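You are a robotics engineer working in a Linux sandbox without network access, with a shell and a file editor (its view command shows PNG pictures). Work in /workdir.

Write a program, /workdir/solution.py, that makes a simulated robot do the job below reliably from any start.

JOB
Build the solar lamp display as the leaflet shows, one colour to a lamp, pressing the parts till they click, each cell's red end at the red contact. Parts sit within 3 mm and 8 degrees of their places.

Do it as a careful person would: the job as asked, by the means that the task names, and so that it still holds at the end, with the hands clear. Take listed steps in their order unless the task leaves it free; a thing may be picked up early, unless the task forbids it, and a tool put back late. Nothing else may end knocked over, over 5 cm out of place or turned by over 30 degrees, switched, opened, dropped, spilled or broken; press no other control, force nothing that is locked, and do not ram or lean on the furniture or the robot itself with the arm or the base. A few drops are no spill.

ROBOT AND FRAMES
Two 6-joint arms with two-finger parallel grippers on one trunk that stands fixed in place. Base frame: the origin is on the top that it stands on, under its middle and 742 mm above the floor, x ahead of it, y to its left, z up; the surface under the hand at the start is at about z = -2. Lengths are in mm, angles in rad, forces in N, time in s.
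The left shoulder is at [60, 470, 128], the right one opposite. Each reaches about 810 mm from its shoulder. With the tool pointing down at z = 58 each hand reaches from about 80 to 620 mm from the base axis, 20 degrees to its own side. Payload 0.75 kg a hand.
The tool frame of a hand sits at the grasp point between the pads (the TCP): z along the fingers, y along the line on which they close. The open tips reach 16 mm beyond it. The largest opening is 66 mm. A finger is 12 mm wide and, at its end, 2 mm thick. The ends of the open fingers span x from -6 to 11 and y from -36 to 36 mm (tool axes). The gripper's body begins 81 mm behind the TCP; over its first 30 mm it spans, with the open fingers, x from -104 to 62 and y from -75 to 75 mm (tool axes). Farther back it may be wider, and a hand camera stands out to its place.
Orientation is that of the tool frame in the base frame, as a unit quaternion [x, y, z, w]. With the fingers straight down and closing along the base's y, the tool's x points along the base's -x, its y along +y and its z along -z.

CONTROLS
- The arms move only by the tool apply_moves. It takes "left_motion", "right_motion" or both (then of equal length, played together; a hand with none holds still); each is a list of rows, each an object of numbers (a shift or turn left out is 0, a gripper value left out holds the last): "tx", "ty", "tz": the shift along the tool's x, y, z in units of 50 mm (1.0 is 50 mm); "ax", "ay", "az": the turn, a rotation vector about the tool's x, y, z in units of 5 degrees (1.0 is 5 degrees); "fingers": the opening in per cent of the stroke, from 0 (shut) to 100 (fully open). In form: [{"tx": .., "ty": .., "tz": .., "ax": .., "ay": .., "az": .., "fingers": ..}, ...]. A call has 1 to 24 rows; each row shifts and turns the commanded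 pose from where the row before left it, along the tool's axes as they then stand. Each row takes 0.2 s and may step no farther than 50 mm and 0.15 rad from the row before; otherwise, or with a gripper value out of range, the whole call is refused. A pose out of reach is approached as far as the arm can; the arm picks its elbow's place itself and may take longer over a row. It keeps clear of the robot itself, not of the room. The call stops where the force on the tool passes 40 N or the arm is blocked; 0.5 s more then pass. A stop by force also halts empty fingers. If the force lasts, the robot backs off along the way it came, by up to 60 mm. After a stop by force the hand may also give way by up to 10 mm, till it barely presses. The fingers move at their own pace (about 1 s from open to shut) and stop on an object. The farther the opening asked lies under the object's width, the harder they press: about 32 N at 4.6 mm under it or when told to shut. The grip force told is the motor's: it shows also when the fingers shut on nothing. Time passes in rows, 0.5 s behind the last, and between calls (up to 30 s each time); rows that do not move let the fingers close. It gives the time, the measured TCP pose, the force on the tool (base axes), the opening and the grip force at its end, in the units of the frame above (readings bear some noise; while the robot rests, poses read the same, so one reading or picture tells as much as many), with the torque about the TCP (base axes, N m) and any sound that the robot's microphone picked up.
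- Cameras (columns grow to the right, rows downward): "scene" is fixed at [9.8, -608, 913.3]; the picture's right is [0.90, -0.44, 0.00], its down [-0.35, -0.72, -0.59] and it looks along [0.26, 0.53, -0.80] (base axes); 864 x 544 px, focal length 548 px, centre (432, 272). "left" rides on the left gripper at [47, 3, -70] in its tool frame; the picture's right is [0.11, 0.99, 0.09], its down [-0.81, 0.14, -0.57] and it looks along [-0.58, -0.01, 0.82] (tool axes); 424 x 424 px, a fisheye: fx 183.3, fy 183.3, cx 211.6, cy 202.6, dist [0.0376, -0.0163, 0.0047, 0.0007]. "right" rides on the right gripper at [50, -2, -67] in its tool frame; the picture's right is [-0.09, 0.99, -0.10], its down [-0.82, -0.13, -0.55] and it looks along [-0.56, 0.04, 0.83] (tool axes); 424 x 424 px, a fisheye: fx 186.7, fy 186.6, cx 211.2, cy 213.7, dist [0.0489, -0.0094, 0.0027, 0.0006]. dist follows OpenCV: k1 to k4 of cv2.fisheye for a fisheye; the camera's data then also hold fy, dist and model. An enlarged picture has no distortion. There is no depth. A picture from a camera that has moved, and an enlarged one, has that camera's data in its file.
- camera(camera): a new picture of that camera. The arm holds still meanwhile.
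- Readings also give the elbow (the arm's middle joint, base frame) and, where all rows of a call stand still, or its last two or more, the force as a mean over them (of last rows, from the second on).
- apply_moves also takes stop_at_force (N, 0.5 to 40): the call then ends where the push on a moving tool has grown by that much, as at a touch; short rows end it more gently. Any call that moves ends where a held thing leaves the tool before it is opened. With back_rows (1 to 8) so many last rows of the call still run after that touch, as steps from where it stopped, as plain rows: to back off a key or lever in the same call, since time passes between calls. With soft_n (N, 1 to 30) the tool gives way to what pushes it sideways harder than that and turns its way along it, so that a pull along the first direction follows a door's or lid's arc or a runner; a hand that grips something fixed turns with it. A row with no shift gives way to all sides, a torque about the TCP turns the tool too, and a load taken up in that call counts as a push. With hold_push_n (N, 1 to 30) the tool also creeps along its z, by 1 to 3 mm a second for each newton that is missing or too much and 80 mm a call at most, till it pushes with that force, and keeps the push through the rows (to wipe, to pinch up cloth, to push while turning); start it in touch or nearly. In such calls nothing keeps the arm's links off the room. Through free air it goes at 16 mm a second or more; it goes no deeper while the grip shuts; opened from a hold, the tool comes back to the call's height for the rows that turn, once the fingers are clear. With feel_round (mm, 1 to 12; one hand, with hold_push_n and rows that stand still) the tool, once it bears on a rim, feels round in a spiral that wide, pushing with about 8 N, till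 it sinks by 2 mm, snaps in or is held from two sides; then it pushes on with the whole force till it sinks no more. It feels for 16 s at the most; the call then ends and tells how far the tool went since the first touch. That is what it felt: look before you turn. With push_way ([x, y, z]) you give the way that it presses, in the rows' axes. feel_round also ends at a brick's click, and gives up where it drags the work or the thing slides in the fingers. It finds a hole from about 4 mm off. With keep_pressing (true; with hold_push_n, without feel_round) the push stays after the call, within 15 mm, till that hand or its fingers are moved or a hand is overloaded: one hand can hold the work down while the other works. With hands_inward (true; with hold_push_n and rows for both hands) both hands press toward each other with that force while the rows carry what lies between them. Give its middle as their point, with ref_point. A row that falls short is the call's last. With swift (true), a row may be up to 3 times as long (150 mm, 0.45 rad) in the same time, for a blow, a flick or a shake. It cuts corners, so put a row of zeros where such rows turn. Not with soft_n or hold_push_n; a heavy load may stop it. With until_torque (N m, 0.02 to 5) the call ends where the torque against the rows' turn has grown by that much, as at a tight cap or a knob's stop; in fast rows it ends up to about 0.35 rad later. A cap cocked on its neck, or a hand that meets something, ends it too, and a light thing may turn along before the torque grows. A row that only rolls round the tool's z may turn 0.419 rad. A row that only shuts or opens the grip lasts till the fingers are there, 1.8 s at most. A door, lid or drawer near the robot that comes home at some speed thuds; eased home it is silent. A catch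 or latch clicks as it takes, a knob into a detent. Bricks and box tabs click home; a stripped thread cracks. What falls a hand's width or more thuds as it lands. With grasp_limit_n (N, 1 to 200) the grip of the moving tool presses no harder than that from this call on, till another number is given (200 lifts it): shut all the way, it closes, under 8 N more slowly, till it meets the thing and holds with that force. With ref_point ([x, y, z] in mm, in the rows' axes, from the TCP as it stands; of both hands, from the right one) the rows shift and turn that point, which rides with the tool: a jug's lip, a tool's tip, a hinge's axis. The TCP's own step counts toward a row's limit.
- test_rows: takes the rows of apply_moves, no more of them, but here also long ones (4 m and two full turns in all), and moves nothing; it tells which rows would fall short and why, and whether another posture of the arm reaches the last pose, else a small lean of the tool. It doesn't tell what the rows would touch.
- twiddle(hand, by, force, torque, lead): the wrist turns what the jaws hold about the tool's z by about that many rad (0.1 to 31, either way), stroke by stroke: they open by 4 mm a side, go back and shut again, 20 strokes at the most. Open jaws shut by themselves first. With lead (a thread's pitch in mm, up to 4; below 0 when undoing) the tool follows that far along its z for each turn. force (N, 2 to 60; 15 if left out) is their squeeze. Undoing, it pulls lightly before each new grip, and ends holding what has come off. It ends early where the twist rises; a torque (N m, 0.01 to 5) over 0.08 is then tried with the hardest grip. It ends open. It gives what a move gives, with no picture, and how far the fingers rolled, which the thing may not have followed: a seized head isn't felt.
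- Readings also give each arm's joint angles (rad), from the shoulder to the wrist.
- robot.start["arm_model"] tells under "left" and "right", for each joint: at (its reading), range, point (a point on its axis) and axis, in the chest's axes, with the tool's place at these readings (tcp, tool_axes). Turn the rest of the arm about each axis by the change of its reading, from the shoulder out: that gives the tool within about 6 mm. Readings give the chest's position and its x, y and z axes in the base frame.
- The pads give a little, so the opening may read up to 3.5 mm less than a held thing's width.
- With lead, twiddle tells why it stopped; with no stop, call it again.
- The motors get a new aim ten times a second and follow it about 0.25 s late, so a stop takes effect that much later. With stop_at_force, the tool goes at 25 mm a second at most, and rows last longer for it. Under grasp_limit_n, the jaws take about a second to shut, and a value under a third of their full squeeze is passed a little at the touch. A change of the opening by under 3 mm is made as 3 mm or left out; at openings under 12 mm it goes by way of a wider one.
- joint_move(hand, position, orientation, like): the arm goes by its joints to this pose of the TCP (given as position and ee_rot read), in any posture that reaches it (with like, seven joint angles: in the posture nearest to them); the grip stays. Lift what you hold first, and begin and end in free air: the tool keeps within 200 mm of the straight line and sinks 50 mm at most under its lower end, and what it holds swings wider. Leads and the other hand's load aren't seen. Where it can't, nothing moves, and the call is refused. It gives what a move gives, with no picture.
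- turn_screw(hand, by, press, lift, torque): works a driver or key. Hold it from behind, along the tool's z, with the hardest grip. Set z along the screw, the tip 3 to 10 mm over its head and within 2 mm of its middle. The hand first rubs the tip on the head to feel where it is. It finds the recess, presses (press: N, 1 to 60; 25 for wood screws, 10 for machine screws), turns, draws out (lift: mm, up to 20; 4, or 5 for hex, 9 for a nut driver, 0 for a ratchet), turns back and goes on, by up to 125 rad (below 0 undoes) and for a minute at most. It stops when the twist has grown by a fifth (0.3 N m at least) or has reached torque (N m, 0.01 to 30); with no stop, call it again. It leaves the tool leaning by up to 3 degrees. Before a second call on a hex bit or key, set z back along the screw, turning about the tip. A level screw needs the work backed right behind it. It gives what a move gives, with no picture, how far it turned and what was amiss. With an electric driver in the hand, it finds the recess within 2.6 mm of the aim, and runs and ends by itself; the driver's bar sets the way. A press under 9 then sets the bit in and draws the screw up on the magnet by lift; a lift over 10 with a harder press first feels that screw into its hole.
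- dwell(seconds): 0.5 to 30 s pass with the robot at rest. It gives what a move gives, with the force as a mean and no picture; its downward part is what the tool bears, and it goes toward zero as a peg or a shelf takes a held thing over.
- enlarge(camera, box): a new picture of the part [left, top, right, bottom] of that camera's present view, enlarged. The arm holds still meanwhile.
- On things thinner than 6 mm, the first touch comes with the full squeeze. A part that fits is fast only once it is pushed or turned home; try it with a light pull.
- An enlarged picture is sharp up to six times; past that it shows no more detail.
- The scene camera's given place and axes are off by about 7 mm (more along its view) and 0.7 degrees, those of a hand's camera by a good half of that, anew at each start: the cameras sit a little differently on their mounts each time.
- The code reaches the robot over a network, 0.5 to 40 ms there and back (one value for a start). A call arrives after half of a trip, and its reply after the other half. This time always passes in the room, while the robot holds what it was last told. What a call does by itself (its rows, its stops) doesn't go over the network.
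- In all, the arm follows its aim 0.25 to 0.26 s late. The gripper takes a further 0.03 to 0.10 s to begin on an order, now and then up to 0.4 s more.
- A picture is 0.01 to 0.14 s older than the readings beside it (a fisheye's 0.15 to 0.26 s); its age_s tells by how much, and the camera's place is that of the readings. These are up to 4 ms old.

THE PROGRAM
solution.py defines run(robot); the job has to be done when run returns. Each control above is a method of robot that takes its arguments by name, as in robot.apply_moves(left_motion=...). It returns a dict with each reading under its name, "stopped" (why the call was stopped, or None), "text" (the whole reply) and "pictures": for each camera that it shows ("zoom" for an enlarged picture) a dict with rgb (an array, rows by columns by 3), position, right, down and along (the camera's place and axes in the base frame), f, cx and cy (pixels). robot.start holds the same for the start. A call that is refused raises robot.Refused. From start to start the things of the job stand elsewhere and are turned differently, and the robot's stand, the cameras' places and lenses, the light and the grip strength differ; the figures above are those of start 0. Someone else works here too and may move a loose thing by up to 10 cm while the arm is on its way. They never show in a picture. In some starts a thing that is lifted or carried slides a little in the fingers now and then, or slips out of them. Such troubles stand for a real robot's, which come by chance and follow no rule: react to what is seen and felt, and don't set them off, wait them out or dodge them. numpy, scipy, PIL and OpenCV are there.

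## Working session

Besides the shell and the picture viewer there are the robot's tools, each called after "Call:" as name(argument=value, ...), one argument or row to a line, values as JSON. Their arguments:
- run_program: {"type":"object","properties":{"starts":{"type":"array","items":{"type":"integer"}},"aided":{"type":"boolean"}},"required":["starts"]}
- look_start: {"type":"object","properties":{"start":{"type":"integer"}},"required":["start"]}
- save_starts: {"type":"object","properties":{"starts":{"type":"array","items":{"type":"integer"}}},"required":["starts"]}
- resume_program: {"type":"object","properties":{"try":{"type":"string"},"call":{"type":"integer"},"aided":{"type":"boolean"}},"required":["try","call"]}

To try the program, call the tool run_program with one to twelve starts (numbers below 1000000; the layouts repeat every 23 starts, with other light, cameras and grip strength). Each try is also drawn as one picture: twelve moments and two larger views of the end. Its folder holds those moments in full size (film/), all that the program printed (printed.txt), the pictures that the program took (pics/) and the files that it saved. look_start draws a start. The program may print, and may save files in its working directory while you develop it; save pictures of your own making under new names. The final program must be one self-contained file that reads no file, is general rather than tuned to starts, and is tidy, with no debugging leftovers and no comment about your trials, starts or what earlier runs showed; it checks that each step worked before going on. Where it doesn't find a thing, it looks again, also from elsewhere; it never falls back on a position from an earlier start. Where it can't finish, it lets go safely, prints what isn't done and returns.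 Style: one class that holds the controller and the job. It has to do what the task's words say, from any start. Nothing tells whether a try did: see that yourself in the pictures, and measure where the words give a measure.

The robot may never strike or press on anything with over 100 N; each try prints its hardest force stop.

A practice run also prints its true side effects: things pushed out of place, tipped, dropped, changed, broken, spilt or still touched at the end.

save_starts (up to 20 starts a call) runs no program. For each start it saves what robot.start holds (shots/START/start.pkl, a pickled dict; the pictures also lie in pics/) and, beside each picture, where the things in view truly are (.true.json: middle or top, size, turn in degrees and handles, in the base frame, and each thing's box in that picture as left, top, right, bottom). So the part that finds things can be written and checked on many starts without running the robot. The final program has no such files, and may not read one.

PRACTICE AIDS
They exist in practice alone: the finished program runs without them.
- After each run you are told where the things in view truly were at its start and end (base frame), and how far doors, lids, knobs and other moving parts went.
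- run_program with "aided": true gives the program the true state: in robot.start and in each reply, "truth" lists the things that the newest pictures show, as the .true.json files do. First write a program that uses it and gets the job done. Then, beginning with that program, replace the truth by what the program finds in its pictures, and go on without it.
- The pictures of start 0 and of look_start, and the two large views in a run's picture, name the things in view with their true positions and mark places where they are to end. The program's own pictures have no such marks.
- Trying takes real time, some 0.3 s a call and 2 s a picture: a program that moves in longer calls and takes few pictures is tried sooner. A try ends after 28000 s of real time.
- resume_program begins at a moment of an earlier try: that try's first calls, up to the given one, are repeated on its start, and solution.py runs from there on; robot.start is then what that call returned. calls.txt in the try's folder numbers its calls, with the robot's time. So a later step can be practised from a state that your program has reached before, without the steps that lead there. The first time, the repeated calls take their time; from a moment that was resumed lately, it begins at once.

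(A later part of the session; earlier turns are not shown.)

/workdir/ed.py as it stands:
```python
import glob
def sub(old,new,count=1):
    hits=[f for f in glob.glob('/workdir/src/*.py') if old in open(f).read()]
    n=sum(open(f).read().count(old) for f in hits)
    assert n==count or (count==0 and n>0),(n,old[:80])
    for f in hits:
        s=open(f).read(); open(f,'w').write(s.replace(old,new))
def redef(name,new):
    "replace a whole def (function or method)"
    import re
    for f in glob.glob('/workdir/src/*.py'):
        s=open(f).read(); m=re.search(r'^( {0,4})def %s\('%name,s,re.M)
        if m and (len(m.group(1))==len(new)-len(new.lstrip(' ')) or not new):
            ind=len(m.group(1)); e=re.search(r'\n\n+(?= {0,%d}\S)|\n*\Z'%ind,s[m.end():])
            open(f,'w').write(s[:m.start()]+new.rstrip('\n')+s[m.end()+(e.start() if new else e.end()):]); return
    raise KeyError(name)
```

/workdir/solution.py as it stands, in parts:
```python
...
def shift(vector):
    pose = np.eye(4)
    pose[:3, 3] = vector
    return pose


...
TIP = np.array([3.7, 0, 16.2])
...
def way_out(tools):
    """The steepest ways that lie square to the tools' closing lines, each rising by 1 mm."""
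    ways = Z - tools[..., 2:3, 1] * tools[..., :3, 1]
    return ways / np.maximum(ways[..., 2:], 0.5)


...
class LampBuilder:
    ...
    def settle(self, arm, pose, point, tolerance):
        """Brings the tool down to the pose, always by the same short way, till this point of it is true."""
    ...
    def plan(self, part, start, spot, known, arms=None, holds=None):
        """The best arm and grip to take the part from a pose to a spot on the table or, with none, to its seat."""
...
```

```bash
cd /workdir && python final.py && cp solution.py bak/final_052.py && cp -r src bak/src_052; head -40 solution.py; grep -n "#" solution.py | grep -v "# ---" | cut -c1-150
```

```text
1649 121                 self.settle(arm, shift(clear * way_out(goal)) @ goal @ back, TIP, 0.5 + (plan.opening - plan.width) / 20)
unused: ['__init__'] twice: set()
unused local room {'self'}
unused local lose {'self'}
2012 lines
"""Builds the solar lamp display with two arms.

Every thing on the table has a small solid model. Its pose is found by laying the model's
edges on the edges of a picture. Lengths are in mm, angles in rad, poses are 4 x 4 matrices.
"""
import contextlib
import itertools
from types import SimpleNamespace as Record

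import cv2
import numpy as np
from scipy import ndimage
from scipy.optimize import least_squares
from scipy.spatial import ConvexHull
from scipy.spatial.transform import Rotation

DEG = np.pi / 180
X, Y, Z = np.eye(3)


# ---------------------------------------------------------------- poses

def turn(vector):
    pose = np.eye(4)
    pose[:3, :3] = cv2.Rodrigues(np.asarray(vector, float))[0]
    return pose


def shift(vector):
    pose = np.eye(4)
    pose[:3, 3] = vector
    return pose


def inverse(pose):
    result = np.eye(4)
    result[:3, :3] = pose[:3, :3].T
    result[:3, 3] = -pose[:3, :3].T @ pose[:3, 3]
    return result

80:# A shape is a list of convex solids and a list of edge samples. Each sample has a point, a
81:# tangent, the normals of the two faces that meet there, and a weight for the case that both
82:# faces are seen.
226:# Sizes are nominal; their common scale is measured on the stand. A part's z axis points up in
227:# the built lamp, but a cell's points to its red end.
284:# Holds that leave the middle of the sign's board to the other hand.
401:# Cross sections of a finger: height along the tool, span in x, span in y beyond half the gap.
```

```bash
cd /workdir && python - <<'E'
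from ed import *
sub("""                self.settle(arm, shift(clear * way_out(goal)) @ goal @ back, TIP, 0.5 + (plan.opening - plan.width) / 20)
""","""                tolerance = 0.5 + (plan.opening - plan.width) / 20
                self.settle(arm, shift(clear * way_out(goal)) @ goal @ back, TIP, tolerance)
""")
E
python final.py; sed -n '/def calibrate\|def find_stand\|# -* surveying/,/choosing a grip/p' solution.py | head -330
```

```text
unused: ['__init__'] twice: set()
unused local room {'self'}
unused local lose {'self'}
2013 lines
    def calibrate(self):
        """Each hand looks at the stand from many sides. That tells the arms' errors and the sizes."""
        sightings = []
        for arm in self.arms[::-1]:
            earlier = []
            while len(earlier) < 4:
                self.face(np.array([320.0, 0, STAND_TOP]), 400, 10 * DEG, [arm], earlier)
                if self.mount_camera(arm):
                    break
            view, found = self.spot_stand(arm)
            for along, distance, lean in ((0, 0, 0), (0, 280, 35), (-70, 200, 10), (60, 220, 40), (-40, 220, 40),
                                          (70, 200, 15), (0, 300, 25), (0, 200, 45)):
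                if distance:
                    self.face(carry(self.stand.pose, (along, 0, STAND_TOP)), distance, lean * DEG, [arm], earlier)
                    view = self.picture(arm)
                    found = fit(self.stand.shape, [view], self.stand.pose, leeway(1.5 * DEG, 8), guesses=3000)
                if found.score > 0.5:
                    sightings.append(Record(arm=arm, posture=self.read_posture(arm), camera=view.pose,
                                            found=found, scale=self.scale))
                    self.adjust(sightings)

    def adjust(self, sightings):
        """Finds the joint offsets, the scale and the stand's pose that explain the sightings best."""
        owners = [int(sighting.arm is self.arms[1]) for sighting in sightings]
        postures = np.array([sighting.posture for sighting in sightings])
        guess = level(sightings[-1].found.pose, self.table)
        weights = []
        for sighting, wrist in zip(sightings, link_frames(0 * Z, postures)[4][:, :3, 3]):
            shake = leeway(0.15 * DEG, 0.4)
            shake[3:, :3] = np.cross(shake[:3, :3], sighting.found.pivot - sighting.arm.shoulder - wrist).T
            doubt = np.linalg.inv(sighting.found.information) + shake @ shake.T
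            weights.append(np.linalg.inv(np.linalg.cholesky(doubt)))

        def decoded(values):
            stand = guess @ shift(values[12:15] * (50, 50, 10)) @ turn(0.1 * values[15] * Z)
            return values[:12].reshape(2, 6) * (1.5, 1.5, 1.5, 2, 2, 3) * DEG, stand, 1 + 0.06 * values[16]

        def misses(values):
            offsets, stand, scale = decoded(values)
            result = [values]
            for sighting, weight, tool in zip(sightings, weights, link_frames(0 * Z, postures + offsets[owners])[5]):
                expected = inverse(shift(sighting.arm.shoulder) @ tool @ sighting.arm.mount) @ stand
                expected[:3, 3] *= sighting.scale / scale
                error, pivot = sighting.camera @ expected @ inverse(sighting.found.pose), sighting.found.pivot
                result.append(weight @ np.r_[turn_of(error), carry(error, pivot) - pivot])
            return np.concatenate(result)

        result = least_squares(misses, np.zeros(17), method='lm')
        (self.arms[0].offsets, self.arms[1].offsets), pose, self.scale = decoded(result.x)
        self.stand = Record(shape=moved(stand_shape(), np.eye(4), self.scale), pose=pose)
        self.table = pose[2, 3]

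    def read_leaflet(self):
        """Looks over the table for the leaflet and reads from its plan which colour goes into which hole."""
        shape, earlier = leaflet_shape(), []
        points = [np.array([590.0, y, 60]) for y in (-50, 200, -300, 0, 350, -150, 100)]
        while points and len(earlier) < 10:
            point = points.pop(0)
            arm = self.face(point, 470, 30 * DEG, self.arms, earlier, towards=X)
            view = self.picture(arm, point + 340 * spokes(12))
            found = leaflet_in(view, self.unexplained(view, ('green',)), self.table)
            if found is None:
                continue
            points.insert(0, carry(found.pose @ SHEET, (40, 90, 0)))
            view = self.picture(arm, carry(found.pose @ SHEET, 150 * Y + spokes(12) * (270, 190, 0)))
            found = fit(shape, [view], found.pose, leeway(1 * DEG, 12), guesses=6000)
            if found.score < 0.42:
                continue
            pose, eye = found.pose, view.pose[:3, 3]
            lids = carry(pose @ SHEET, PLAN_MIDDLE + PLAN_SCALE * (np.outer(HOLES, X)[:, None] + 22.5 * spokes(4)))
            view = self.picture(arm, carry(pose @ SHEET, PLAN_MIDDLE + 100 * spokes(8)))
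            red, green, blue = (np.median(lookup(plane, project(view, lids)), 1) + 1 for plane in cv2.split(view.rgb))
            order = np.where(red > 1.8 * blue, 'orange', np.where(green > 0.6 * green.max(), 'white', 'black'))
            if sorted(order) == sorted(COLOURS) and lookup(view.usable, project(view, lids)).all():
                size = (eye[2] - self.table) / (eye[2] - pose[2, 3])
                self.leaflet = Record(shape=moved(shape, np.eye(4), size),
                                      pose=shift((size - 1) * (pose[:3, 3] - eye)) @ pose, size=size)
                self.order = list(order)
                return
        raise RuntimeError('the leaflet could not be read')

    def find_rack(self):
        """Finds the wooden rack that some of the parts lie on."""
        shape, earlier = moved(rack_shape(), np.eye(4), self.scale), []
        for y in (330, 330, 330, -330):
            arm = self.face(np.array([340.0, y, 0]), 440, 10 * DEG, self.arms, earlier)
            view = self.picture(arm)
            for pixels in patches(grown(self.unexplained(view, ('wood',)) & table_top(view), 2), 1000)[:1]:
                middle = np.percentile(on_level(view, pixels, self.table + 15), (3, 97), axis=0).mean(0)
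                view = self.picture(arm, middle + 180 * spokes(12))
                fits = [fit(shape, [view], level(shift(middle), self.table) @ turn(angle * DEG * Z),
                            leeway(np.array([0.3, 0.3, 8]) * DEG, (14, 14, 1.5)), self.scenery([self.rack]), 1500)
                        for angle in range(0, 360, 30)]
                found = max(fits, key=lambda each: each.score)
                if found.score > 0.45:
                    self.rack = Record(shape=shape, pose=level(found.pose, self.table))
                    return

    # ------------------------------------------------------------ finding the parts

    def list_parts(self):
        """The parts in the leaflet's order, each with its seat on the stand."""
        for kind, colour in [*itertools.product(STEPS, COLOURS), ('sign', None)]:
            part = Record(kind=kind, colour=colour, name=('%s %s' % (colour, kind)) if colour else 'price sign',
                          shape=moved(part_shape(kind, colour), np.eye(4), self.scale),
                          pose=None, last=None, snapped=False, built=False, **fitting_of(kind, colour))
            along = HOLES[self.order.index(colour)] if colour else SLOT
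            part.seat = shift(self.scale * (along * X + part.level * Z))
            if kind == 'cell':
                part.seat = part.seat @ turn(90 * DEG * Y) @ shift(-14 * self.scale * Z)
            part.depth *= self.scale
            self.parts.append(part)

    def support(self, point):
        """The height of what a thing at this place lies on."""
        heights = [self.table]
        for thing in filter(None, (self.stand, self.rack)):
            corners = thing.shape.solids[thing is self.stand].corners
            if (np.abs(carry(inverse(thing.pose), point)) < corners.max(0))[:2].all():
                heights.append(self.table + corners[:, 2].max())
        return max(heights)

    def unexplained(self, view, hues, margin=0):
        """The pixels of these hues that no known thing accounts for. A thorough search includes the stand's top."""
        solids = self.scenery([self.rack, self.stand])
        if hues[0] in ('black', 'white'):
            solids += robot_solids(margin)
        body, top = (covered(view, [solid]) for solid in moved_solids(self.stand.shape, self.stand.pose))
        beside = ~grown(body | top, 5)
        masks = [colours_of(view)[hue] & (beside | top & (self.thorough and hue != 'green')) for hue in hues]
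        return np.any(masks, 0) & view.usable & ~grown(covered(view, solids), 5)

    def match(self, part, views, pose, spread, guesses=600, ignored=()):
        """Fits the part near the pose. The fit's merit tells how well both edges and colours agree."""
        screens = self.scenery([part, *ignored])
        found = fit(part.shape, views, pose, spread, screens, guesses)
        found.part, found.pose = part, right_way_round(part.kind, views[0], found.pose, self.scale)
        found.merit = found.score * likeness(views[0], part.shape, found.pose, screens) * min(found.count / 60, 1)
        return found

    def recognise(self, part, view, pixels, hues):
        """Tries the part, in each attitude that it may have, on a patch of these hues. Gives the best fit."""
        coloured = Record(solids=[solid for solid in part.shape.solids if solid.colour in hues])
        low, high, fits = corners_of(coloured).min(0), corners_of(coloured).max(0), []

        def attempt(pose, spread, odds, guesses):
            found = self.match(part, [view], pose, spread, guesses)
            outline = grown(covered(view, moved_solids(part.shape, found.pose)), 3)
            found.merit *= odds * np.sqrt(lookup(outline, pixels).mean())
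            found.odds = odds
            fits.append(found)

        def attempt_headings(tilt, height):
            middle, angle, extent = lie_of(on_level(view, pixels, height))
            ways, turns, unseen = SPINS.get(part.kind, (0,)), (1, 1, 7), 4
            if tilt % 180:
                ways = range(0, 360, 30 if self.thorough or part.kind == 'sign' else 180)
                turns, unseen = (1, 4, 8), max((high[2] - low[2] - extent) / 2, 4)
            for way in angle + np.array(ways) * DEG:
                pose = resting(part, tilt, way, 0 * Z)
                pose = shift(middle - carry(pose, (low + high) / 2)) @ pose
                if part.kind == 'sign':
                    drawn = np.vstack([pixels[:1], np.argwhere(covered(view, moved_solids(coloured, pose)))[:, ::-1]])
                    pose = shift(np.subtract(*on_level(view, [pixels.mean(0), drawn.mean(0)], height))) @ pose
                attempt(pose, leeway(np.array(turns) * DEG, (unseen, 4, 2.5), turn(way * Z)), part.tilts[tilt], 200)
                if fits[-1].score < 0.15 and not tilt % 180 and part.kind != 'sign':
                    break

        for tilt in part.tilts:
            rise = carry(resting(part, tilt, 0, 0 * Z), (low + high) / 2)[2]
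            places = np.vstack([on_level(view, pixels[::len(pixels) // 7], self.table + above + rise)
                                for above in (RACK_TOP, STAND_TOP * self.thorough)])
            for floor in {self.support(place) for place in places}:
                attempt_headings(tilt, floor + rise)
        best = max(fits, key=lambda each: each.merit)
        attempt(best.pose, leeway(np.array([1, 1, 5]) * DEG, (9, 9, 1.5)), best.odds, 1500)
        return max(best, fits[-1], key=lambda each: each.merit)

    def decide(self, rivals):
        """Takes note of the best of the rival fits. While in doubt, it looks again from other sides."""
        earlier = []
        for looks in (1, 2, 3):
            rivals = sorted(rivals, key=lambda each: -each.merit)[:4]
            best, second = rivals[0], sum(each.merit for each in rivals[1:2])
            if best.merit < (0.21 if self.thorough and best.part.pose is None else 0.25) * looks:
                return
            strong = best.merit > 0.3 * looks + 0.15
            if strong and best.merit > second + 0.2 or looks == 3 and (strong or best.part.pose is None):
                best.part.pose = best.pose
                return
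            if looks < 3:
                arm = self.face(best.pivot, 270, 50 * DEG, self.arms, earlier)
                view = self.picture(arm, best.pivot + 70 * spokes(8))
                for each in rivals:
                    again = self.match(each.part, [view], each.pose, leeway(2 * DEG, 3.5))
                    each.merit += again.merit
                    each.pose = again.pose if again.merit > 0.4 else each.pose

    def search(self, point, distance, lean, earlier):
        """Looks over the table round the point, and closely at each patch that may be a part.

        Every other look leaves out a margin round the robot's dark feet, which a part next to them may merge with.
        """
        arm = self.face(point, distance, lean, self.arms, earlier)
        wide, leads, margin = self.picture(arm, point + 0.5 * distance * spokes(12)), [], 15 * (len(earlier) % 2)
        for hues in HUES:
            for pixels in patches(self.unexplained(wide, hues, margin) & table_top(wide), 70)[:6]:
                place = on_level(wide, pixels.mean(0), self.table + 18)
                if length(place - point) < 280:
                    leads.append((len(pixels), hues, place, self.picture(arm, place + 75 * spokes(8))))
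        for _, hues, place, view in sorted(leads, key=lambda each: -each[0]):
            centre, loose = project(view, place), [part for part in self.parts if not part.built]
            near = [pixels for pixels in patches(self.unexplained(view, hues, margin), 300)
                    if length(pixels - centre).min() < 50]
            cells = [part for part in loose if part.kind == 'cell' and part.pose is None]
            rivals = [part for part in [part for part in loose if part.kind != 'cell'] + cells[:1]
                      if any(solid.colour in hues and solid.colour != 'red' for solid in part.shape.solids)]
            if near and any(part.pose is None for part in rivals):
                pixels = min(near, key=lambda each: length(each.mean(0) - centre))
                self.decide([self.recognise(part, view, pixels, hues) for part in rivals])

    def find(self, parts, near=None):
        """Searches for the parts whose place isn't known, first near the given point, then all over."""
        tiles = [np.array([x, y, 0.0]) for row, y in enumerate(range(520, -521, -260))
                 for x in (190, 500)[::(-1) ** row]]
        looks = [(tile, *how) for way, *how in ((1, 450, 10), (-1, 400, 35), (1, 350, 25)) for tile in tiles[::way]]
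        if near is not None:
            looks = [(near * (1, 1, 0), 340, lean) for lean in (10, 35)] + looks
        earlier = []
        for point, distance, lean in looks:
            if all(part.pose is not None for part in parts):
                break
            self.thorough = self.surveyed or len(earlier) >= len(tiles)
            try:
                self.search(point, distance, lean * DEG, earlier)
            except self.troubles as trouble:
                self.note(trouble)

    # ------------------------------------------------------------ choosing a grip
```

```bash
cd /workdir && cp solution.py bak/final_052.py && rm -r bak/src_052 && cp -r src bak/src_052; md5sum solution.py
```

```text
f83e0f14d670dcb37aacbfbacf6a92d6  solution.py
```

Call:
run_program(
  starts=[18,19,20,21,22,59],
  aided=false,
)

```text
start 18: the program ran to its end; ended at 1623 s after 1150 calls; force stops 0; side effects: none; picture: runs/052_start18/film.png
truly, at the start (base frame, mm): lamp display stand middle [204.0, -55.0, 22.0], turned -89.0 degrees; price sign middle [390.0, 237.0, 46.0], turned 4.0 degrees; black lamp spike middle [529.0, 308.0, 2.0], turned -172.0 degrees; black lamp tube middle [410.0, 317.0, 52.0], turned 108.0 degrees; black lamp lens middle [454.0, -82.0, 22.0], turned 74.0 degrees; black lamp head middle [351.0, -384.0, 7.0], turned -164.0 degrees; black lamp lid middle [490.0, -159.0, 4.0], turned 64.0 degrees; white lamp spike middle [514.0, 261.0, 2.0], turned 156.0 degrees; white lamp tube middle [369.0, 114.0, 3.0], turned -131.0 degrees; white lamp lens middle [484.0, -322.0, 22.0], turned -1.0 degrees; white lamp head middle [383.0, -121.0, 7.0], turned 80.0 degrees; rechargeable cell middle [207.0, 345.0, -1.0], turned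 8.0 degrees; white lamp lid middle [180.0, -342.0, 4.0], turned 144.0 degrees; orange lamp spike middle [219.0, 456.0, 2.0], turned 112.0 degrees; orange lamp tube middle [581.0, 408.0, 3.0], turned 178.0 degrees; orange lamp lens middle [555.0, -462.0, 22.0], turned 93.0 degrees
truly, at the end (base frame, mm): lamp display stand middle [204.0, -55.0, 22.0], turned -89.0 degrees; price sign middle [206.0, -194.0, 67.0], turned -89.0 degrees; black lamp tube middle [202.0, 73.0, 110.0], turned 70.0 degrees; black lamp lens middle [202.0, 73.0, 177.0], turned 149.0 degrees; black lamp head middle [202.0, 73.0, 214.0], turned -89.0 degrees; black lamp lid middle [202.0, 73.0, 225.0], turned 91.0 degrees; white lamp tube middle [204.0, -19.0, 100.0], turned 44.0 degrees; white lamp lens middle [204.0, -19.0, 158.0], turned 15.0 degrees; white lamp head middle [204.0, -19.0, 196.0], turned -89.0 degrees; white lamp lid middle [204.0, -19.0, 206.0], turned 91.0 degrees; orange lamp spike middle [205.0, -112.0, 41.0], turned 70.0 degrees; orange lamp tube middle [205.0, -112.0, 91.0], turned 30.0 degrees; orange lamp lens middle [205.0, -112.0, 140.0], turned 152.0 degrees; orange lamp head middle [205.0, -112.0, 177.0], turned -89.0 degrees; rechargeable cell middle [204.0, -19.0, 205.0], turned -89.0 degrees; orange lamp lid middle [205.0, -112.0, 188.0], turned 91.0 degrees
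Trying again: the white tube has slid in the fingers.
Trying again: the orange lid did not go into its seat.
Trying again: the orange lid did not go into its seat.
Trying again: the orange lid did not go into its seat.
Trying again: the orange lid did not go into its seat.
Trying again: the orange lid did not go into its seat.
Trying again: the orange lid did not go into its seat.
Trying again: the orange lid did not go into its seat.
The display is built.

start 19: the program ran to its end; ended at 1434 s after 972 calls; force stops 0; side effects: none; picture: runs/052_start19/film.png
truly, at the start (base frame, mm): lamp display stand middle [350.0, -61.0, 28.0], turned -86.0 degrees; price sign middle [393.0, 182.0, 51.0], turned 12.0 degrees; black lamp spike middle [480.0, 3.0, 9.0], turned 49.0 degrees; black lamp tube middle [410.0, 221.0, 56.0], turned -9.0 degrees; black lamp lens middle [351.0, -574.0, 28.0], turned -152.0 degrees; black lamp head middle [540.0, -285.0, 14.0], turned -121.0 degrees; rechargeable cell middle [103.0, 287.0, 6.0], turned -20.0 degrees; black lamp lid middle [230.0, -393.0, 11.0], turned -87.0 degrees; white lamp spike middle [310.0, 407.0, 9.0], turned -154.0 degrees; white lamp tube middle [143.0, 27.0, 10.0], turned -26.0 degrees; white lamp lens middle [346.0, -375.0, 28.0], turned 100.0 degrees; white lamp head middle [433.0, -467.0, 14.0], turned 168.0 degrees; rechargeable cell middle [60.0, 249.0, 6.0], turned 58.0 degrees; white lamp lid middle [517.0, -102.0, 11.0], turned -37.0 degrees; orange lamp spike middle [521.0, 158.0, 9.0], turned -40.0 degrees; orange lamp tube middle [137.0, 122.0, 10.0], turned 145.0 degrees
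truly, at the end (base frame, mm): lamp display stand middle [350.0, -61.0, 28.0], turned -86.0 degrees; price sign middle [359.0, -193.0, 71.0], turned -86.0 degrees; black lamp tube middle [341.0, 62.0, 112.0], turned -15.0 degrees; black lamp lens middle [341.0, 62.0, 176.0], turned 162.0 degrees; black lamp head middle [341.0, 62.0, 212.0], turned -86.0 degrees; rechargeable cell middle [353.0, -115.0, 186.0], turned -86.0 degrees; black lamp lid middle [341.0, 62.0, 222.0], turned 94.0 degrees; white lamp tube middle [347.0, -27.0, 103.0], turned 180.0 degrees; white lamp lens middle [347.0, -27.0, 158.0], turned 48.0 degrees; white lamp head middle [347.0, -27.0, 194.0], turned -85.0 degrees; rechargeable cell middle [347.0, -27.0, 203.0], turned -86.0 degrees; white lamp lid middle [347.0, -27.0, 204.0], turned -86.0 degrees; orange lamp spike middle [353.0, -115.0, 47.0], turned 142.0 degrees; orange lamp tube middle [353.0, -115.0, 94.0], turned 152.0 degrees; orange lamp lens middle [353.0, -115.0, 141.0], turned 159.0 degrees; orange lamp head middle [353.0, -115.0, 176.0], turned -86.0 degrees
The display is built.

start 20: the program ran to its end; ended at 1509 s after 1011 calls; force stops 0; side effects: none; picture: runs/052_start20/film.png
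truly, at the start (base frame, mm): lamp display stand middle [265.0, 115.0, 25.0], turned -95.0 degrees; price sign middle [482.0, 353.0, 50.0], turned 9.0 degrees; black lamp spike middle [560.0, 510.0, 6.0], turned 136.0 degrees; black lamp tube middle [491.0, 421.0, 56.0], turned 44.0 degrees; black lamp lens middle [186.0, -305.0, 25.0], turned 46.0 degrees; black lamp head middle [431.0, 32.0, 9.0], turned 156.0 degrees; rechargeable cell middle [471.0, 558.0, 10.0], turned -131.0 degrees; black lamp lid middle [370.0, -456.0, 6.0], turned 13.0 degrees; white lamp spike middle [450.0, 605.0, 4.0], turned 18.0 degrees; white lamp tube middle [322.0, 648.0, 6.0], turned 8.0 degrees; white lamp lens middle [65.0, -97.0, 25.0], turned 47.0 degrees; white lamp head middle [407.0, -112.0, 9.0], turned 35.0 degrees; rechargeable cell middle [332.0, 446.0, 1.0], turned 173.0 degrees; white lamp lid middle [268.0, -295.0, 6.0], turned -77.0 degrees; orange lamp spike middle [237.0, 538.0, 4.0], turned 58.0 degrees; orange lamp tube middle [214.0, 371.0, 6.0], turned 63.0 degrees
truly, at the end (base frame, mm): lamp display stand middle [265.0, 115.0, 25.0], turned -95.0 degrees; price sign middle [252.0, -28.0, 72.0], turned -95.0 degrees; black lamp tube middle [277.0, 249.0, 116.0], turned -1.0 degrees; black lamp lens middle [277.0, 249.0, 186.0], turned 43.0 degrees; black lamp head middle [277.0, 249.0, 225.0], turned -95.0 degrees; black lamp lid middle [277.0, 249.0, 236.0], turned 85.0 degrees; white lamp tube middle [268.0, 153.0, 107.0], turned 39.0 degrees; white lamp lens middle [268.0, 153.0, 167.0], turned 65.0 degrees; white lamp head middle [268.0, 153.0, 206.0], turned -95.0 degrees; white lamp lid middle [268.0, 153.0, 217.0], turned 86.0 degrees; orange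 lamp spike middle [260.0, 57.0, 45.0], turned -153.0 degrees; orange lamp tube middle [260.0, 57.0, 97.0], turned 160.0 degrees; orange lamp lens middle [260.0, 57.0, 147.0], turned -128.0 degrees; orange lamp head middle [260.0, 57.0, 187.0], turned -96.0 degrees; orange lamp lid middle [260.0, 57.0, 198.0], turned -96.0 degrees; lamp parts rack middle [446.0, 448.0, 26.0], turned -81.0 degrees
Trying again: the white lid has slid in the fingers.
The display is built.

start 21: the program ran to its end; ended at 1349 s after 934 calls; force stops 0; side effects: none; picture: runs/052_start21/film.png
truly, at the start (base frame, mm): lamp display stand middle [322.0, 6.0, 27.0], turned -6.0 degrees; price sign middle [348.0, 200.0, 49.0], turned -10.0 degrees; black lamp spike middle [414.0, 133.0, 9.0], turned 57.0 degrees; black lamp tube middle [407.0, 231.0, 54.0], turned 28.0 degrees; black lamp lens middle [42.0, -222.0, 27.0], turned 160.0 degrees; black lamp head middle [538.0, -560.0, 13.0], turned -60.0 degrees; rechargeable cell middle [213.0, 315.0, 6.0], turned -175.0 degrees; black lamp lid middle [543.0, -346.0, 11.0], turned -174.0 degrees; white lamp spike middle [550.0, 302.0, 9.0], turned -26.0 degrees; white lamp tube middle [582.0, 263.0, 10.0], turned 8.0 degrees; white lamp lens middle [408.0, -282.0, 27.0], turned -28.0 degrees; white lamp head middle [284.0, -148.0, 13.0], turned 81.0 degrees; rechargeable cell middle [303.0, 317.0, 14.0], turned -103.0 degrees; white lamp lid middle [293.0, -299.0, 11.0], turned -145.0 degrees; orange lamp spike middle [424.0, 440.0, 9.0], turned 76.0 degrees; orange lamp tube middle [287.0, 465.0, 10.0], turned -150.0 degrees
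truly, at the end (base frame, mm): lamp display stand middle [322.0, 6.0, 27.0], turned -6.0 degrees; price sign middle [447.0, -8.0, 68.0], turned -6.0 degrees; black lamp tube middle [207.0, 19.0, 107.0], turned 49.0 degrees; black lamp lens middle [207.0, 19.0, 167.0], turned 176.0 degrees; black lamp head middle [207.0, 19.0, 201.0], turned -6.0 degrees; rechargeable cell middle [373.0, 1.0, 177.0], turned -7.0 degrees; black lamp lid middle [207.0, 19.0, 211.0], turned 174.0 degrees; white lamp tube middle [290.0, 10.0, 98.0], turned -20.0 degrees; white lamp lens middle [290.0, 10.0, 151.0], turned 21.0 degrees; white lamp head middle [290.0, 10.0, 185.0], turned -8.0 degrees; rechargeable cell middle [290.0, 10.0, 193.0], turned -7.0 degrees; white lamp lid middle [290.0, 10.0, 194.0], turned -6.0 degrees; orange lamp spike middle [373.0, 1.0, 45.0], turned 78.0 degrees; orange lamp tube middle [373.0, 1.0, 90.0], turned 67.0 degrees; orange lamp lens middle [373.0, 1.0, 134.0], turned -26.0 degrees; orange lamp head middle [373.0, 1.0, 168.0], turned -7.0 degrees
The display is built.

start 22: the program ran to its end; ended at 1531 s after 1074 calls; force stops 0; side effects: none; picture: runs/052_start22/film.png
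truly, at the start (base frame, mm): lamp display stand middle [321.0, -43.0, 23.0], turned -96.0 degrees; price sign middle [481.0, 209.0, 47.0], turned -3.0 degrees; black lamp spike middle [343.0, 349.0, 4.0], turned 160.0 degrees; black lamp tube middle [545.0, 256.0, 52.0], turned -131.0 degrees; black lamp lens middle [411.0, -423.0, 23.0], turned -8.0 degrees; black lamp head middle [417.0, -199.0, 8.0], turned 153.0 degrees; rechargeable cell middle [247.0, 443.0, 1.0], turned 102.0 degrees; black lamp lid middle [513.0, -125.0, 5.0], turned -150.0 degrees; white lamp spike middle [406.0, -24.0, 4.0], turned 123.0 degrees; white lamp tube middle [158.0, 150.0, 5.0], turned -173.0 degrees; white lamp lens middle [505.0, -581.0, 23.0], turned -47.0 degrees; white lamp head middle [381.0, -325.0, 8.0], turned 19.0 degrees; rechargeable cell middle [92.0, 286.0, 1.0], turned 82.0 degrees; white lamp lid middle [400.0, -547.0, 5.0], turned 117.0 degrees; orange lamp spike middle [528.0, 107.0, 4.0], turned -44.0 degrees; orange lamp tube middle [510.0, 14.0, 5.0], turned 177.0 degrees
truly, at the end (base frame, mm): lamp display stand middle [321.0, -43.0, 23.0], turned -96.0 degrees; price sign middle [306.0, -179.0, 68.0], turned -96.0 degrees; black lamp tube middle [334.0, 83.0, 109.0], turned -171.0 degrees; black lamp lens middle [334.0, 83.0, 175.0], turned -85.0 degrees; black lamp head middle [334.0, 83.0, 212.0], turned -95.0 degrees; black lamp lid middle [334.0, 83.0, 223.0], turned -96.0 degrees; white lamp tube middle [325.0, -8.0, 100.0], turned 59.0 degrees; white lamp lens middle [325.0, -8.0, 157.0], turned 34.0 degrees; white lamp head middle [325.0, -8.0, 194.0], turned -96.0 degrees; rechargeable cell middle [334.0, 83.0, 222.0], turned -96.0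 degrees; white lamp lid middle [325.0, -8.0, 204.0], turned 85.0 degrees; orange lamp spike middle [316.0, -98.0, 42.0], turned 165.0 degrees; orange lamp tube middle [316.0, -98.0, 91.0], turned -173.0 degrees; orange lamp lens middle [316.0, -98.0, 139.0], turned 94.0 degrees; orange lamp head middle [316.0, -98.0, 176.0], turned -96.0 degrees; rechargeable cell middle [325.0, -8.0, 204.0], turned -96.0 degrees
Trying again: the black spike did not come up.
Trying again: the black spike is not in the fingers.
Trying again: the price sign may not be all the way down.
Trying again: the price sign may not be all the way down.
The display is built.

start 59: the program ran to its end; ended at 1498 s after 1040 calls; force stops 0; side effects: none; picture: runs/052_start59/film.png
truly, at the start (base frame, mm): lamp display stand middle [325.0, -8.0, 23.0], turned -87.0 degrees; price sign middle [436.0, 213.0, 46.0], turned 7.0 degrees; black lamp spike middle [556.0, 231.0, 5.0], turned 86.0 degrees; black lamp tube middle [482.0, 266.0, 51.0], turned -153.0 degrees; black lamp lens middle [444.0, -561.0, 23.0], turned 9.0 degrees; black lamp head middle [198.0, -74.0, 10.0], turned 172.0 degrees; rechargeable cell middle [343.0, 330.0, 10.0], turned 71.0 degrees; black lamp lid middle [598.0, -505.0, 7.0], turned -15.0 degrees; white lamp spike middle [220.0, 443.0, 5.0], turned 61.0 degrees; white lamp tube middle [424.0, 122.0, 7.0], turned -106.0 degrees; white lamp lens middle [246.0, -356.0, 23.0], turned 28.0 degrees; white lamp head middle [431.0, -158.0, 10.0], turned -76.0 degrees; rechargeable cell middle [355.0, 223.0, 10.0], turned -72.0 degrees; white lamp lid middle [285.0, -534.0, 7.0], turned 158.0 degrees; orange lamp spike middle [214.0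, 148.0, 5.0], turned 151.0 degrees; orange lamp tube middle [383.0, 524.0, 7.0], turned 136.0 degrees
truly, at the end (base frame, mm): lamp display stand middle [325.0, -8.0, 23.0], turned -87.0 degrees; price sign middle [331.0, -135.0, 65.0], turned -88.0 degrees; black lamp spike middle [320.0, 110.0, 42.0], turned 177.0 degrees; black lamp tube middle [320.0, 110.0, 104.0], turned 176.0 degrees; black lamp lens middle [320.0, 110.0, 166.0], turned 154.0 degrees; black lamp head middle [320.0, 110.0, 200.0], turned -87.0 degrees; rechargeable cell middle [323.0, 25.0, 192.0], turned -88.0 degrees; black lamp lid middle [320.0, 110.0, 210.0], turned 93.0 degrees; white lamp spike middle [323.0, 25.0, 42.0], turned 35.0 degrees; white lamp tube middle [323.0, 25.0, 96.0], turned -172.0 degrees; white lamp lens middle [323.0, 25.0, 149.0], turned 141.0 degrees; white lamp head middle [323.0, 25.0, 183.0], turned -88.0 degrees; white lamp lid middle [323.0, 25.0, 193.0], turned 93.0 degrees; orange lamp spike middle [327.0, -60.0, 42.0], turned -166.0 degrees; orange lamp tube middle [327.0, -60.0, 87.0], turned 152.0 degrees; orange lamp lens middle [327.0, -60.0, 132.0], turned 134.0 degrees
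Trying again: the black spike cannot get there in this grip.
Trying again: the black spike cannot get there in this grip.
Trying again: the black spike cannot get there in this grip.
Trying again: the black spike cannot get there in this grip.
Trying again: the black spike cannot get there in this grip.
Trying again: the black spike cannot get there in this grip.
Trying again: the black spike cannot get there in this grip.
Trying again: the white tube is not where it was.
Trying again: the orange head has slid in the fingers.
The display is built.
```

```bash
cd /workdir; ls runs/052_start18 runs/052_start18/film; ls runs/052_start18/pics | wc -l; ls runs/052_start18/pics | tail -5; tail -3 runs/052_start18/calls.txt | cut -c1-200
```

```text
runs/052_start18:
calls.txt
film
film.png
pics
printed.txt
solution.py

runs/052_start18/film:
00_0s.png
01_46s.png
02_101s.png
03_148s.png
04_262s.png
05_368s.png
06_572s.png
07_785s.png
08_973s.png
09_1152s.png
10_1419s.png
11_1623s.png
630
990_left.png
991_zoom.json
991_zoom.png
999_zoom.json
999_zoom.png
1148 1615.7 s enlarge
1149 1621.8 s apply_moves
1150 1623.3 s apply_moves
```

View /workdir/runs/052_start18/film.png

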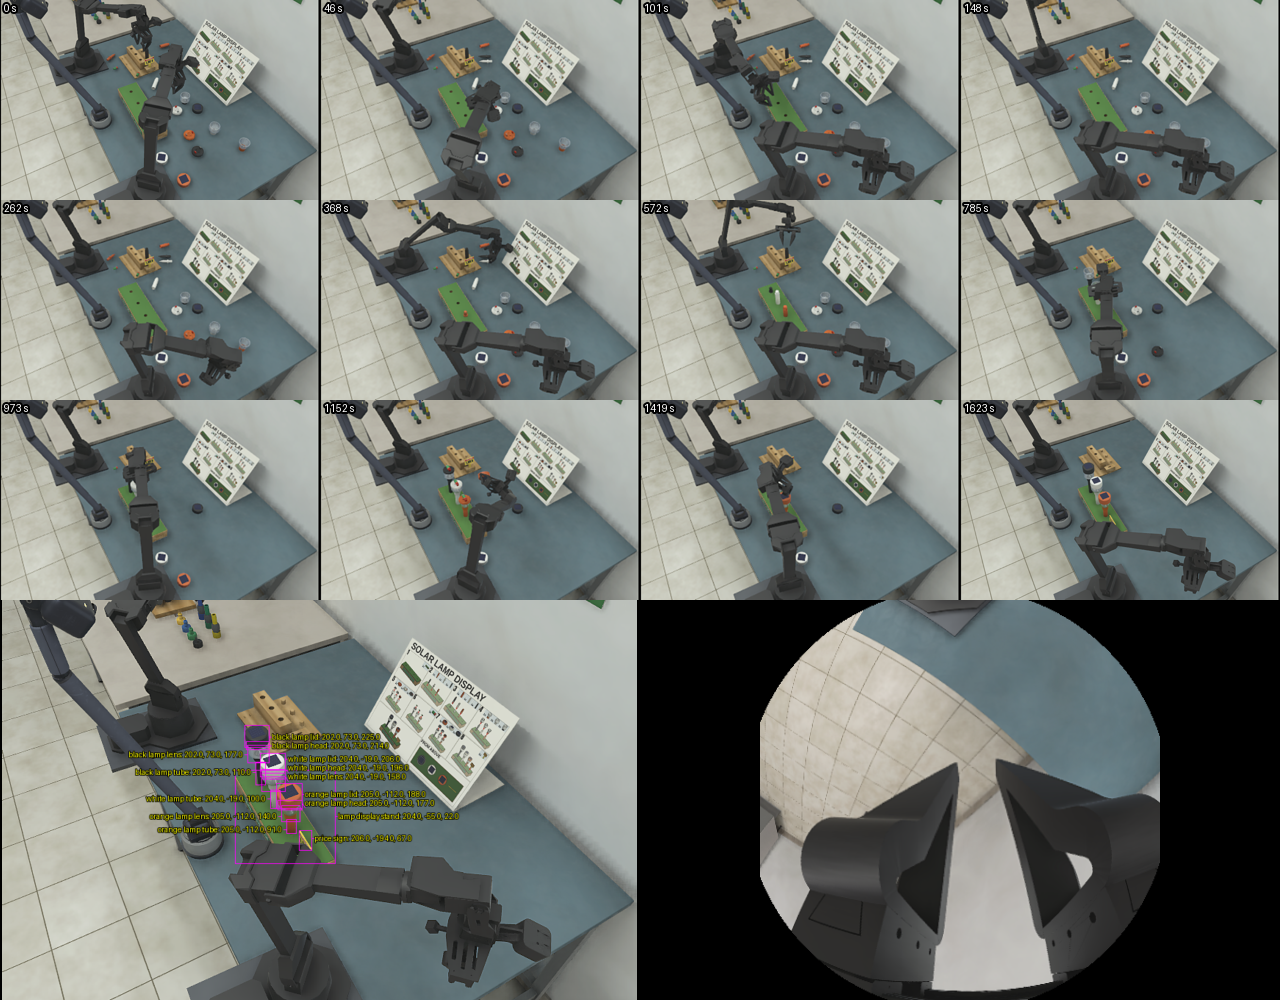

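```bash
cd /workdir && awk '$2>930 && $2<1400 && $4=="enlarge" {printf "%s(%d) ", $1,$2}' runs/052_start18/calls.txt; cat mont.py | head -20
```

```text
675(953) 679(957) 686(973) 688(974) 692(978) 694(978) 712(1001) 717(1013) 721(1017) 728(1031) 730(1032) 734(1036) 736(1036) 755(1059) 760(1070) 764(1074) 770(1085) 772(1085) 777(1091) 779(1091) 797(1113) 803(1129) 807(1134) 814(1155) 819(1166) 823(1170) 834(1196) 836(1197) 840(1201) 842(1202) 849(1210) 851(1211) 855(1215) 857(1216) 864(1224) 866(1225) 871(1230) 873(1231) 880(1240) 882(1241) 886(1244) 888(1245) 895(1254) 897(1255) 901(1258) 903(1259) 910(1268) 912(1269) 916(1272) 918(1273) 925(1281) 927(1282) 932(1288) 934(1288) 942(1304) 952(1318) 953(1318) 958(1335) 963(1341) 970(1360) 975(1369) 980(1376) 990(1399) 992(1399) import sys,cv2,numpy as np
# usage: mont.py out cols scale files...
out,cols,sc=sys.argv[1],int(sys.argv[2]),float(sys.argv[3])
ims=[]
for f in sys.argv[4:]:
    im=cv2.imread(f); im=cv2.resize(im,None,fx=sc,fy=sc,interpolation=cv2.INTER_CUBIC if sc>1 else cv2.INTER_AREA)
    cv2.putText(im,f.split('/')[-1],(3,12),0,0.45,(0,255,255),1); ims.append(im)
h=max(i.shape[0] for i in ims);w=max(i.shape[1] for i in ims)
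rows=(len(ims)+cols-1)//cols
M=np.zeros((rows*h,cols*w,3),np.uint8)
for k,i in enumerate(ims): M[k//cols*h:k//cols*h+i.shape[0],k%cols*w:k%cols*w+i.shape[1]]=i
cv2.imwrite(out,M)
```

```bash
cd /workdir/runs/052_start18/pics && python /workdir/mont.py /workdir/v/a.png 5 0.8 $(for i in 712 819 823 834 836 840 842 855 857 934 942 953 975 980 990 992 999; do echo ${i}_zoom.png; done) $(ls 100*_zoom.png 101*_zoom.png | head -3)
```

```text
[ WARN:0@0.015] global loadsave.cpp:275 findDecoder imread_('819_zoom.png'): can't open/read file: check file path/integrity
Traceback (most recent call last):
  File "/workdir/mont.py", line 6, in <module>
    im=cv2.imread(f); im=cv2.resize(im,None,fx=sc,fy=sc,interpolation=cv2.INTER_CUBIC if sc>1 else cv2.INTER_AREA)
                         ~~~~~~~~~~^^^^^^^^^^^^^^^^^^^^^^^^^^^^^^^^^^^^^^^^^^^^^^^^^^^^^^^^^^^^^^^^^^^^^^^^^^^^^^^
cv2.error: OpenCV(4.12.0) /io/opencv/modules/imgproc/src/resize.cpp:4208: error: (-215:Assertion failed) !ssize.empty() in function 'resize'
```

View /workdir/v/a.png

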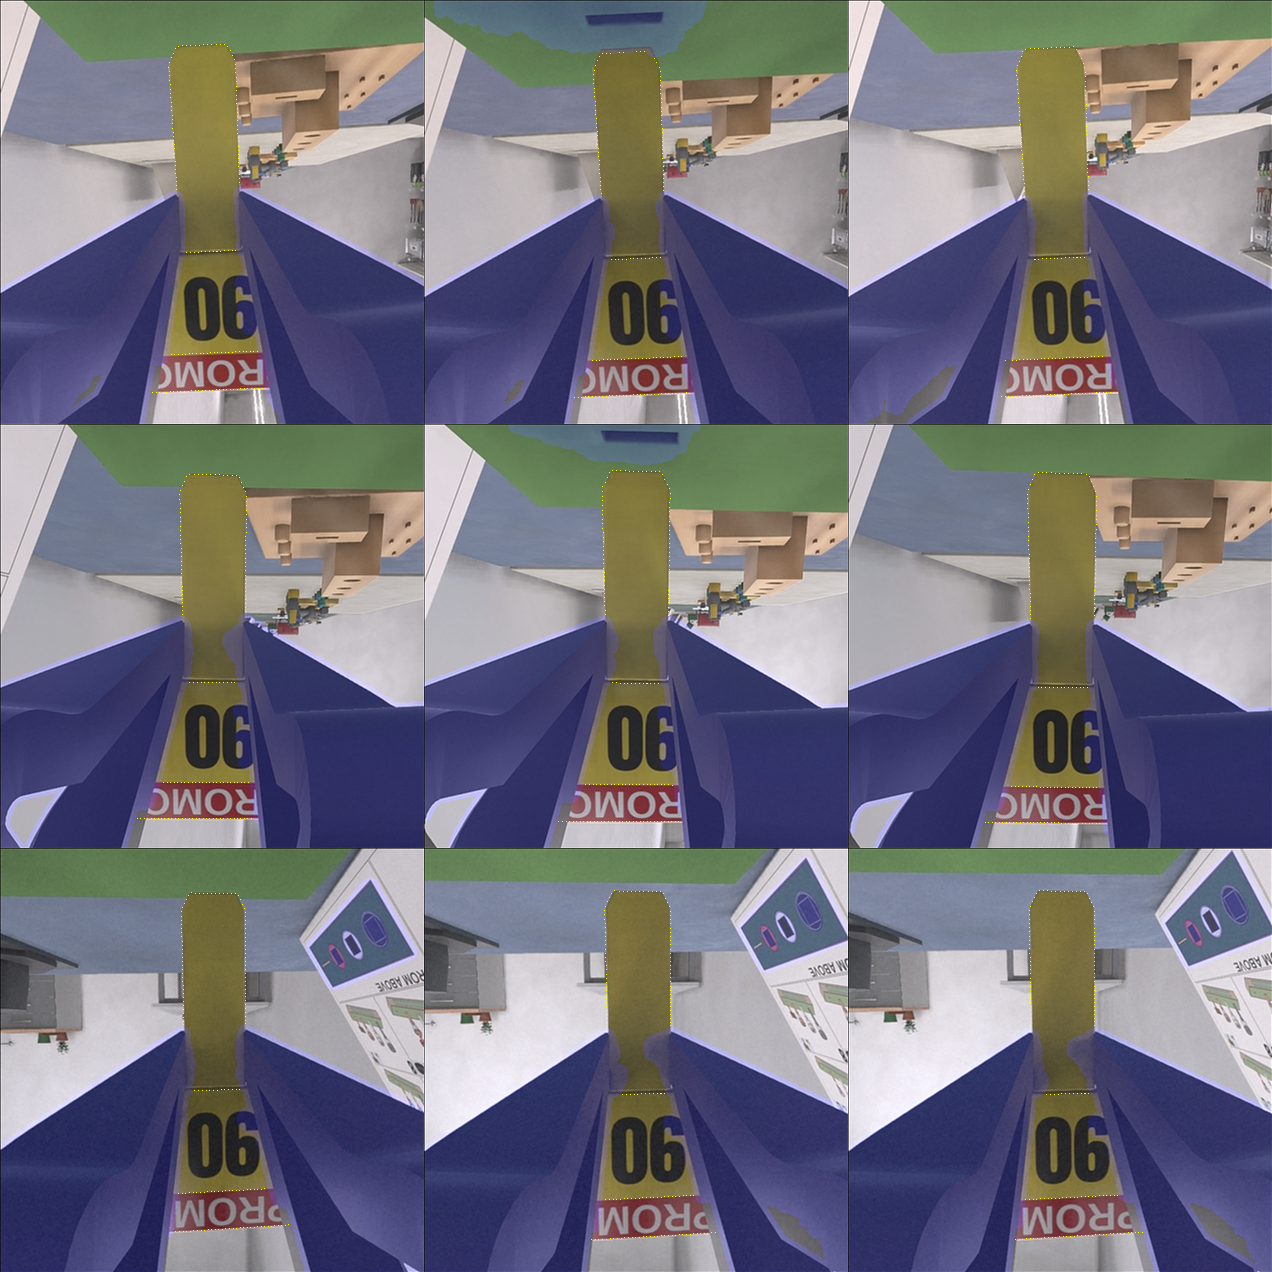

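```bash
cd /workdir/runs/052_start18/pics && ls *_zoom.png | sort -n | awk -F_ '$1>700 && $1<1030 {printf "%s ", $1}'; rm -f /workdir/v/a.png
```

```text
704 712 726 730 738 740 744 746 764 769 773 781 783 787 789 808 813 817 824 826 831 833 851 857 861 869 874 878 889 891 895 897 904 906 911 913 920 922 927 929 936 938 942 944 951 953 957 959 966 968 972 974 982 984 989 991 999 1009 1010 1015 1020 1028 
```

```bash
cd /workdir/runs/052_start18/pics && python /workdir/mont.py /workdir/v/a.png 5 0.75 $(for i in 764 808 869 874 878 889 891 895 897 911 913 991 999 1010; do echo ${i}_zoom.png; done) $(ls 103*_zoom.png 104*_zoom.png 105*_zoom.png 106*_zoom.png| head -6)
```

```text
(no output)
```

View /workdir/v/a.png

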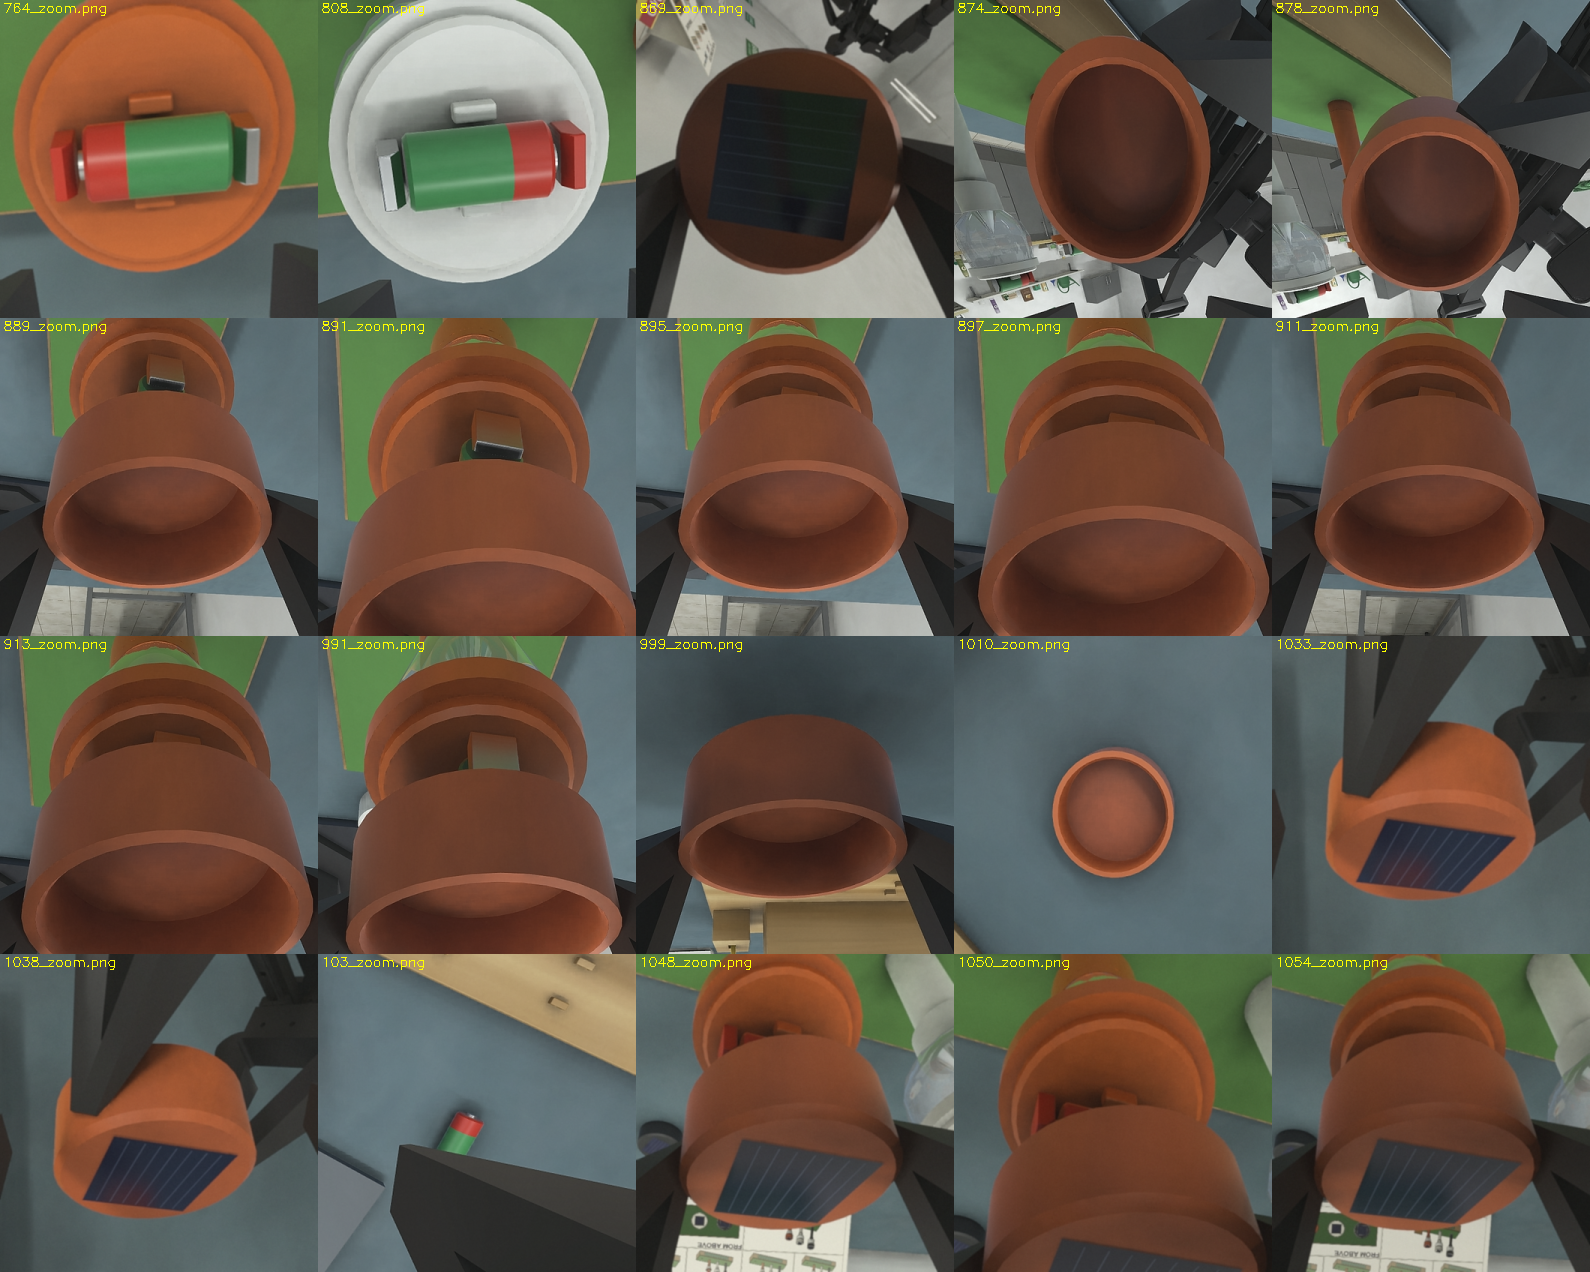

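```bash
cd /workdir/runs/052_start18/pics && python /workdir/mont.py /workdir/v/a.png 12 0.33 $(ls *_zoom.png | sort -n | awk -F_ '$1>90 && $1<225 || $1==857 || $1==861')
```

```text
(no output)
```

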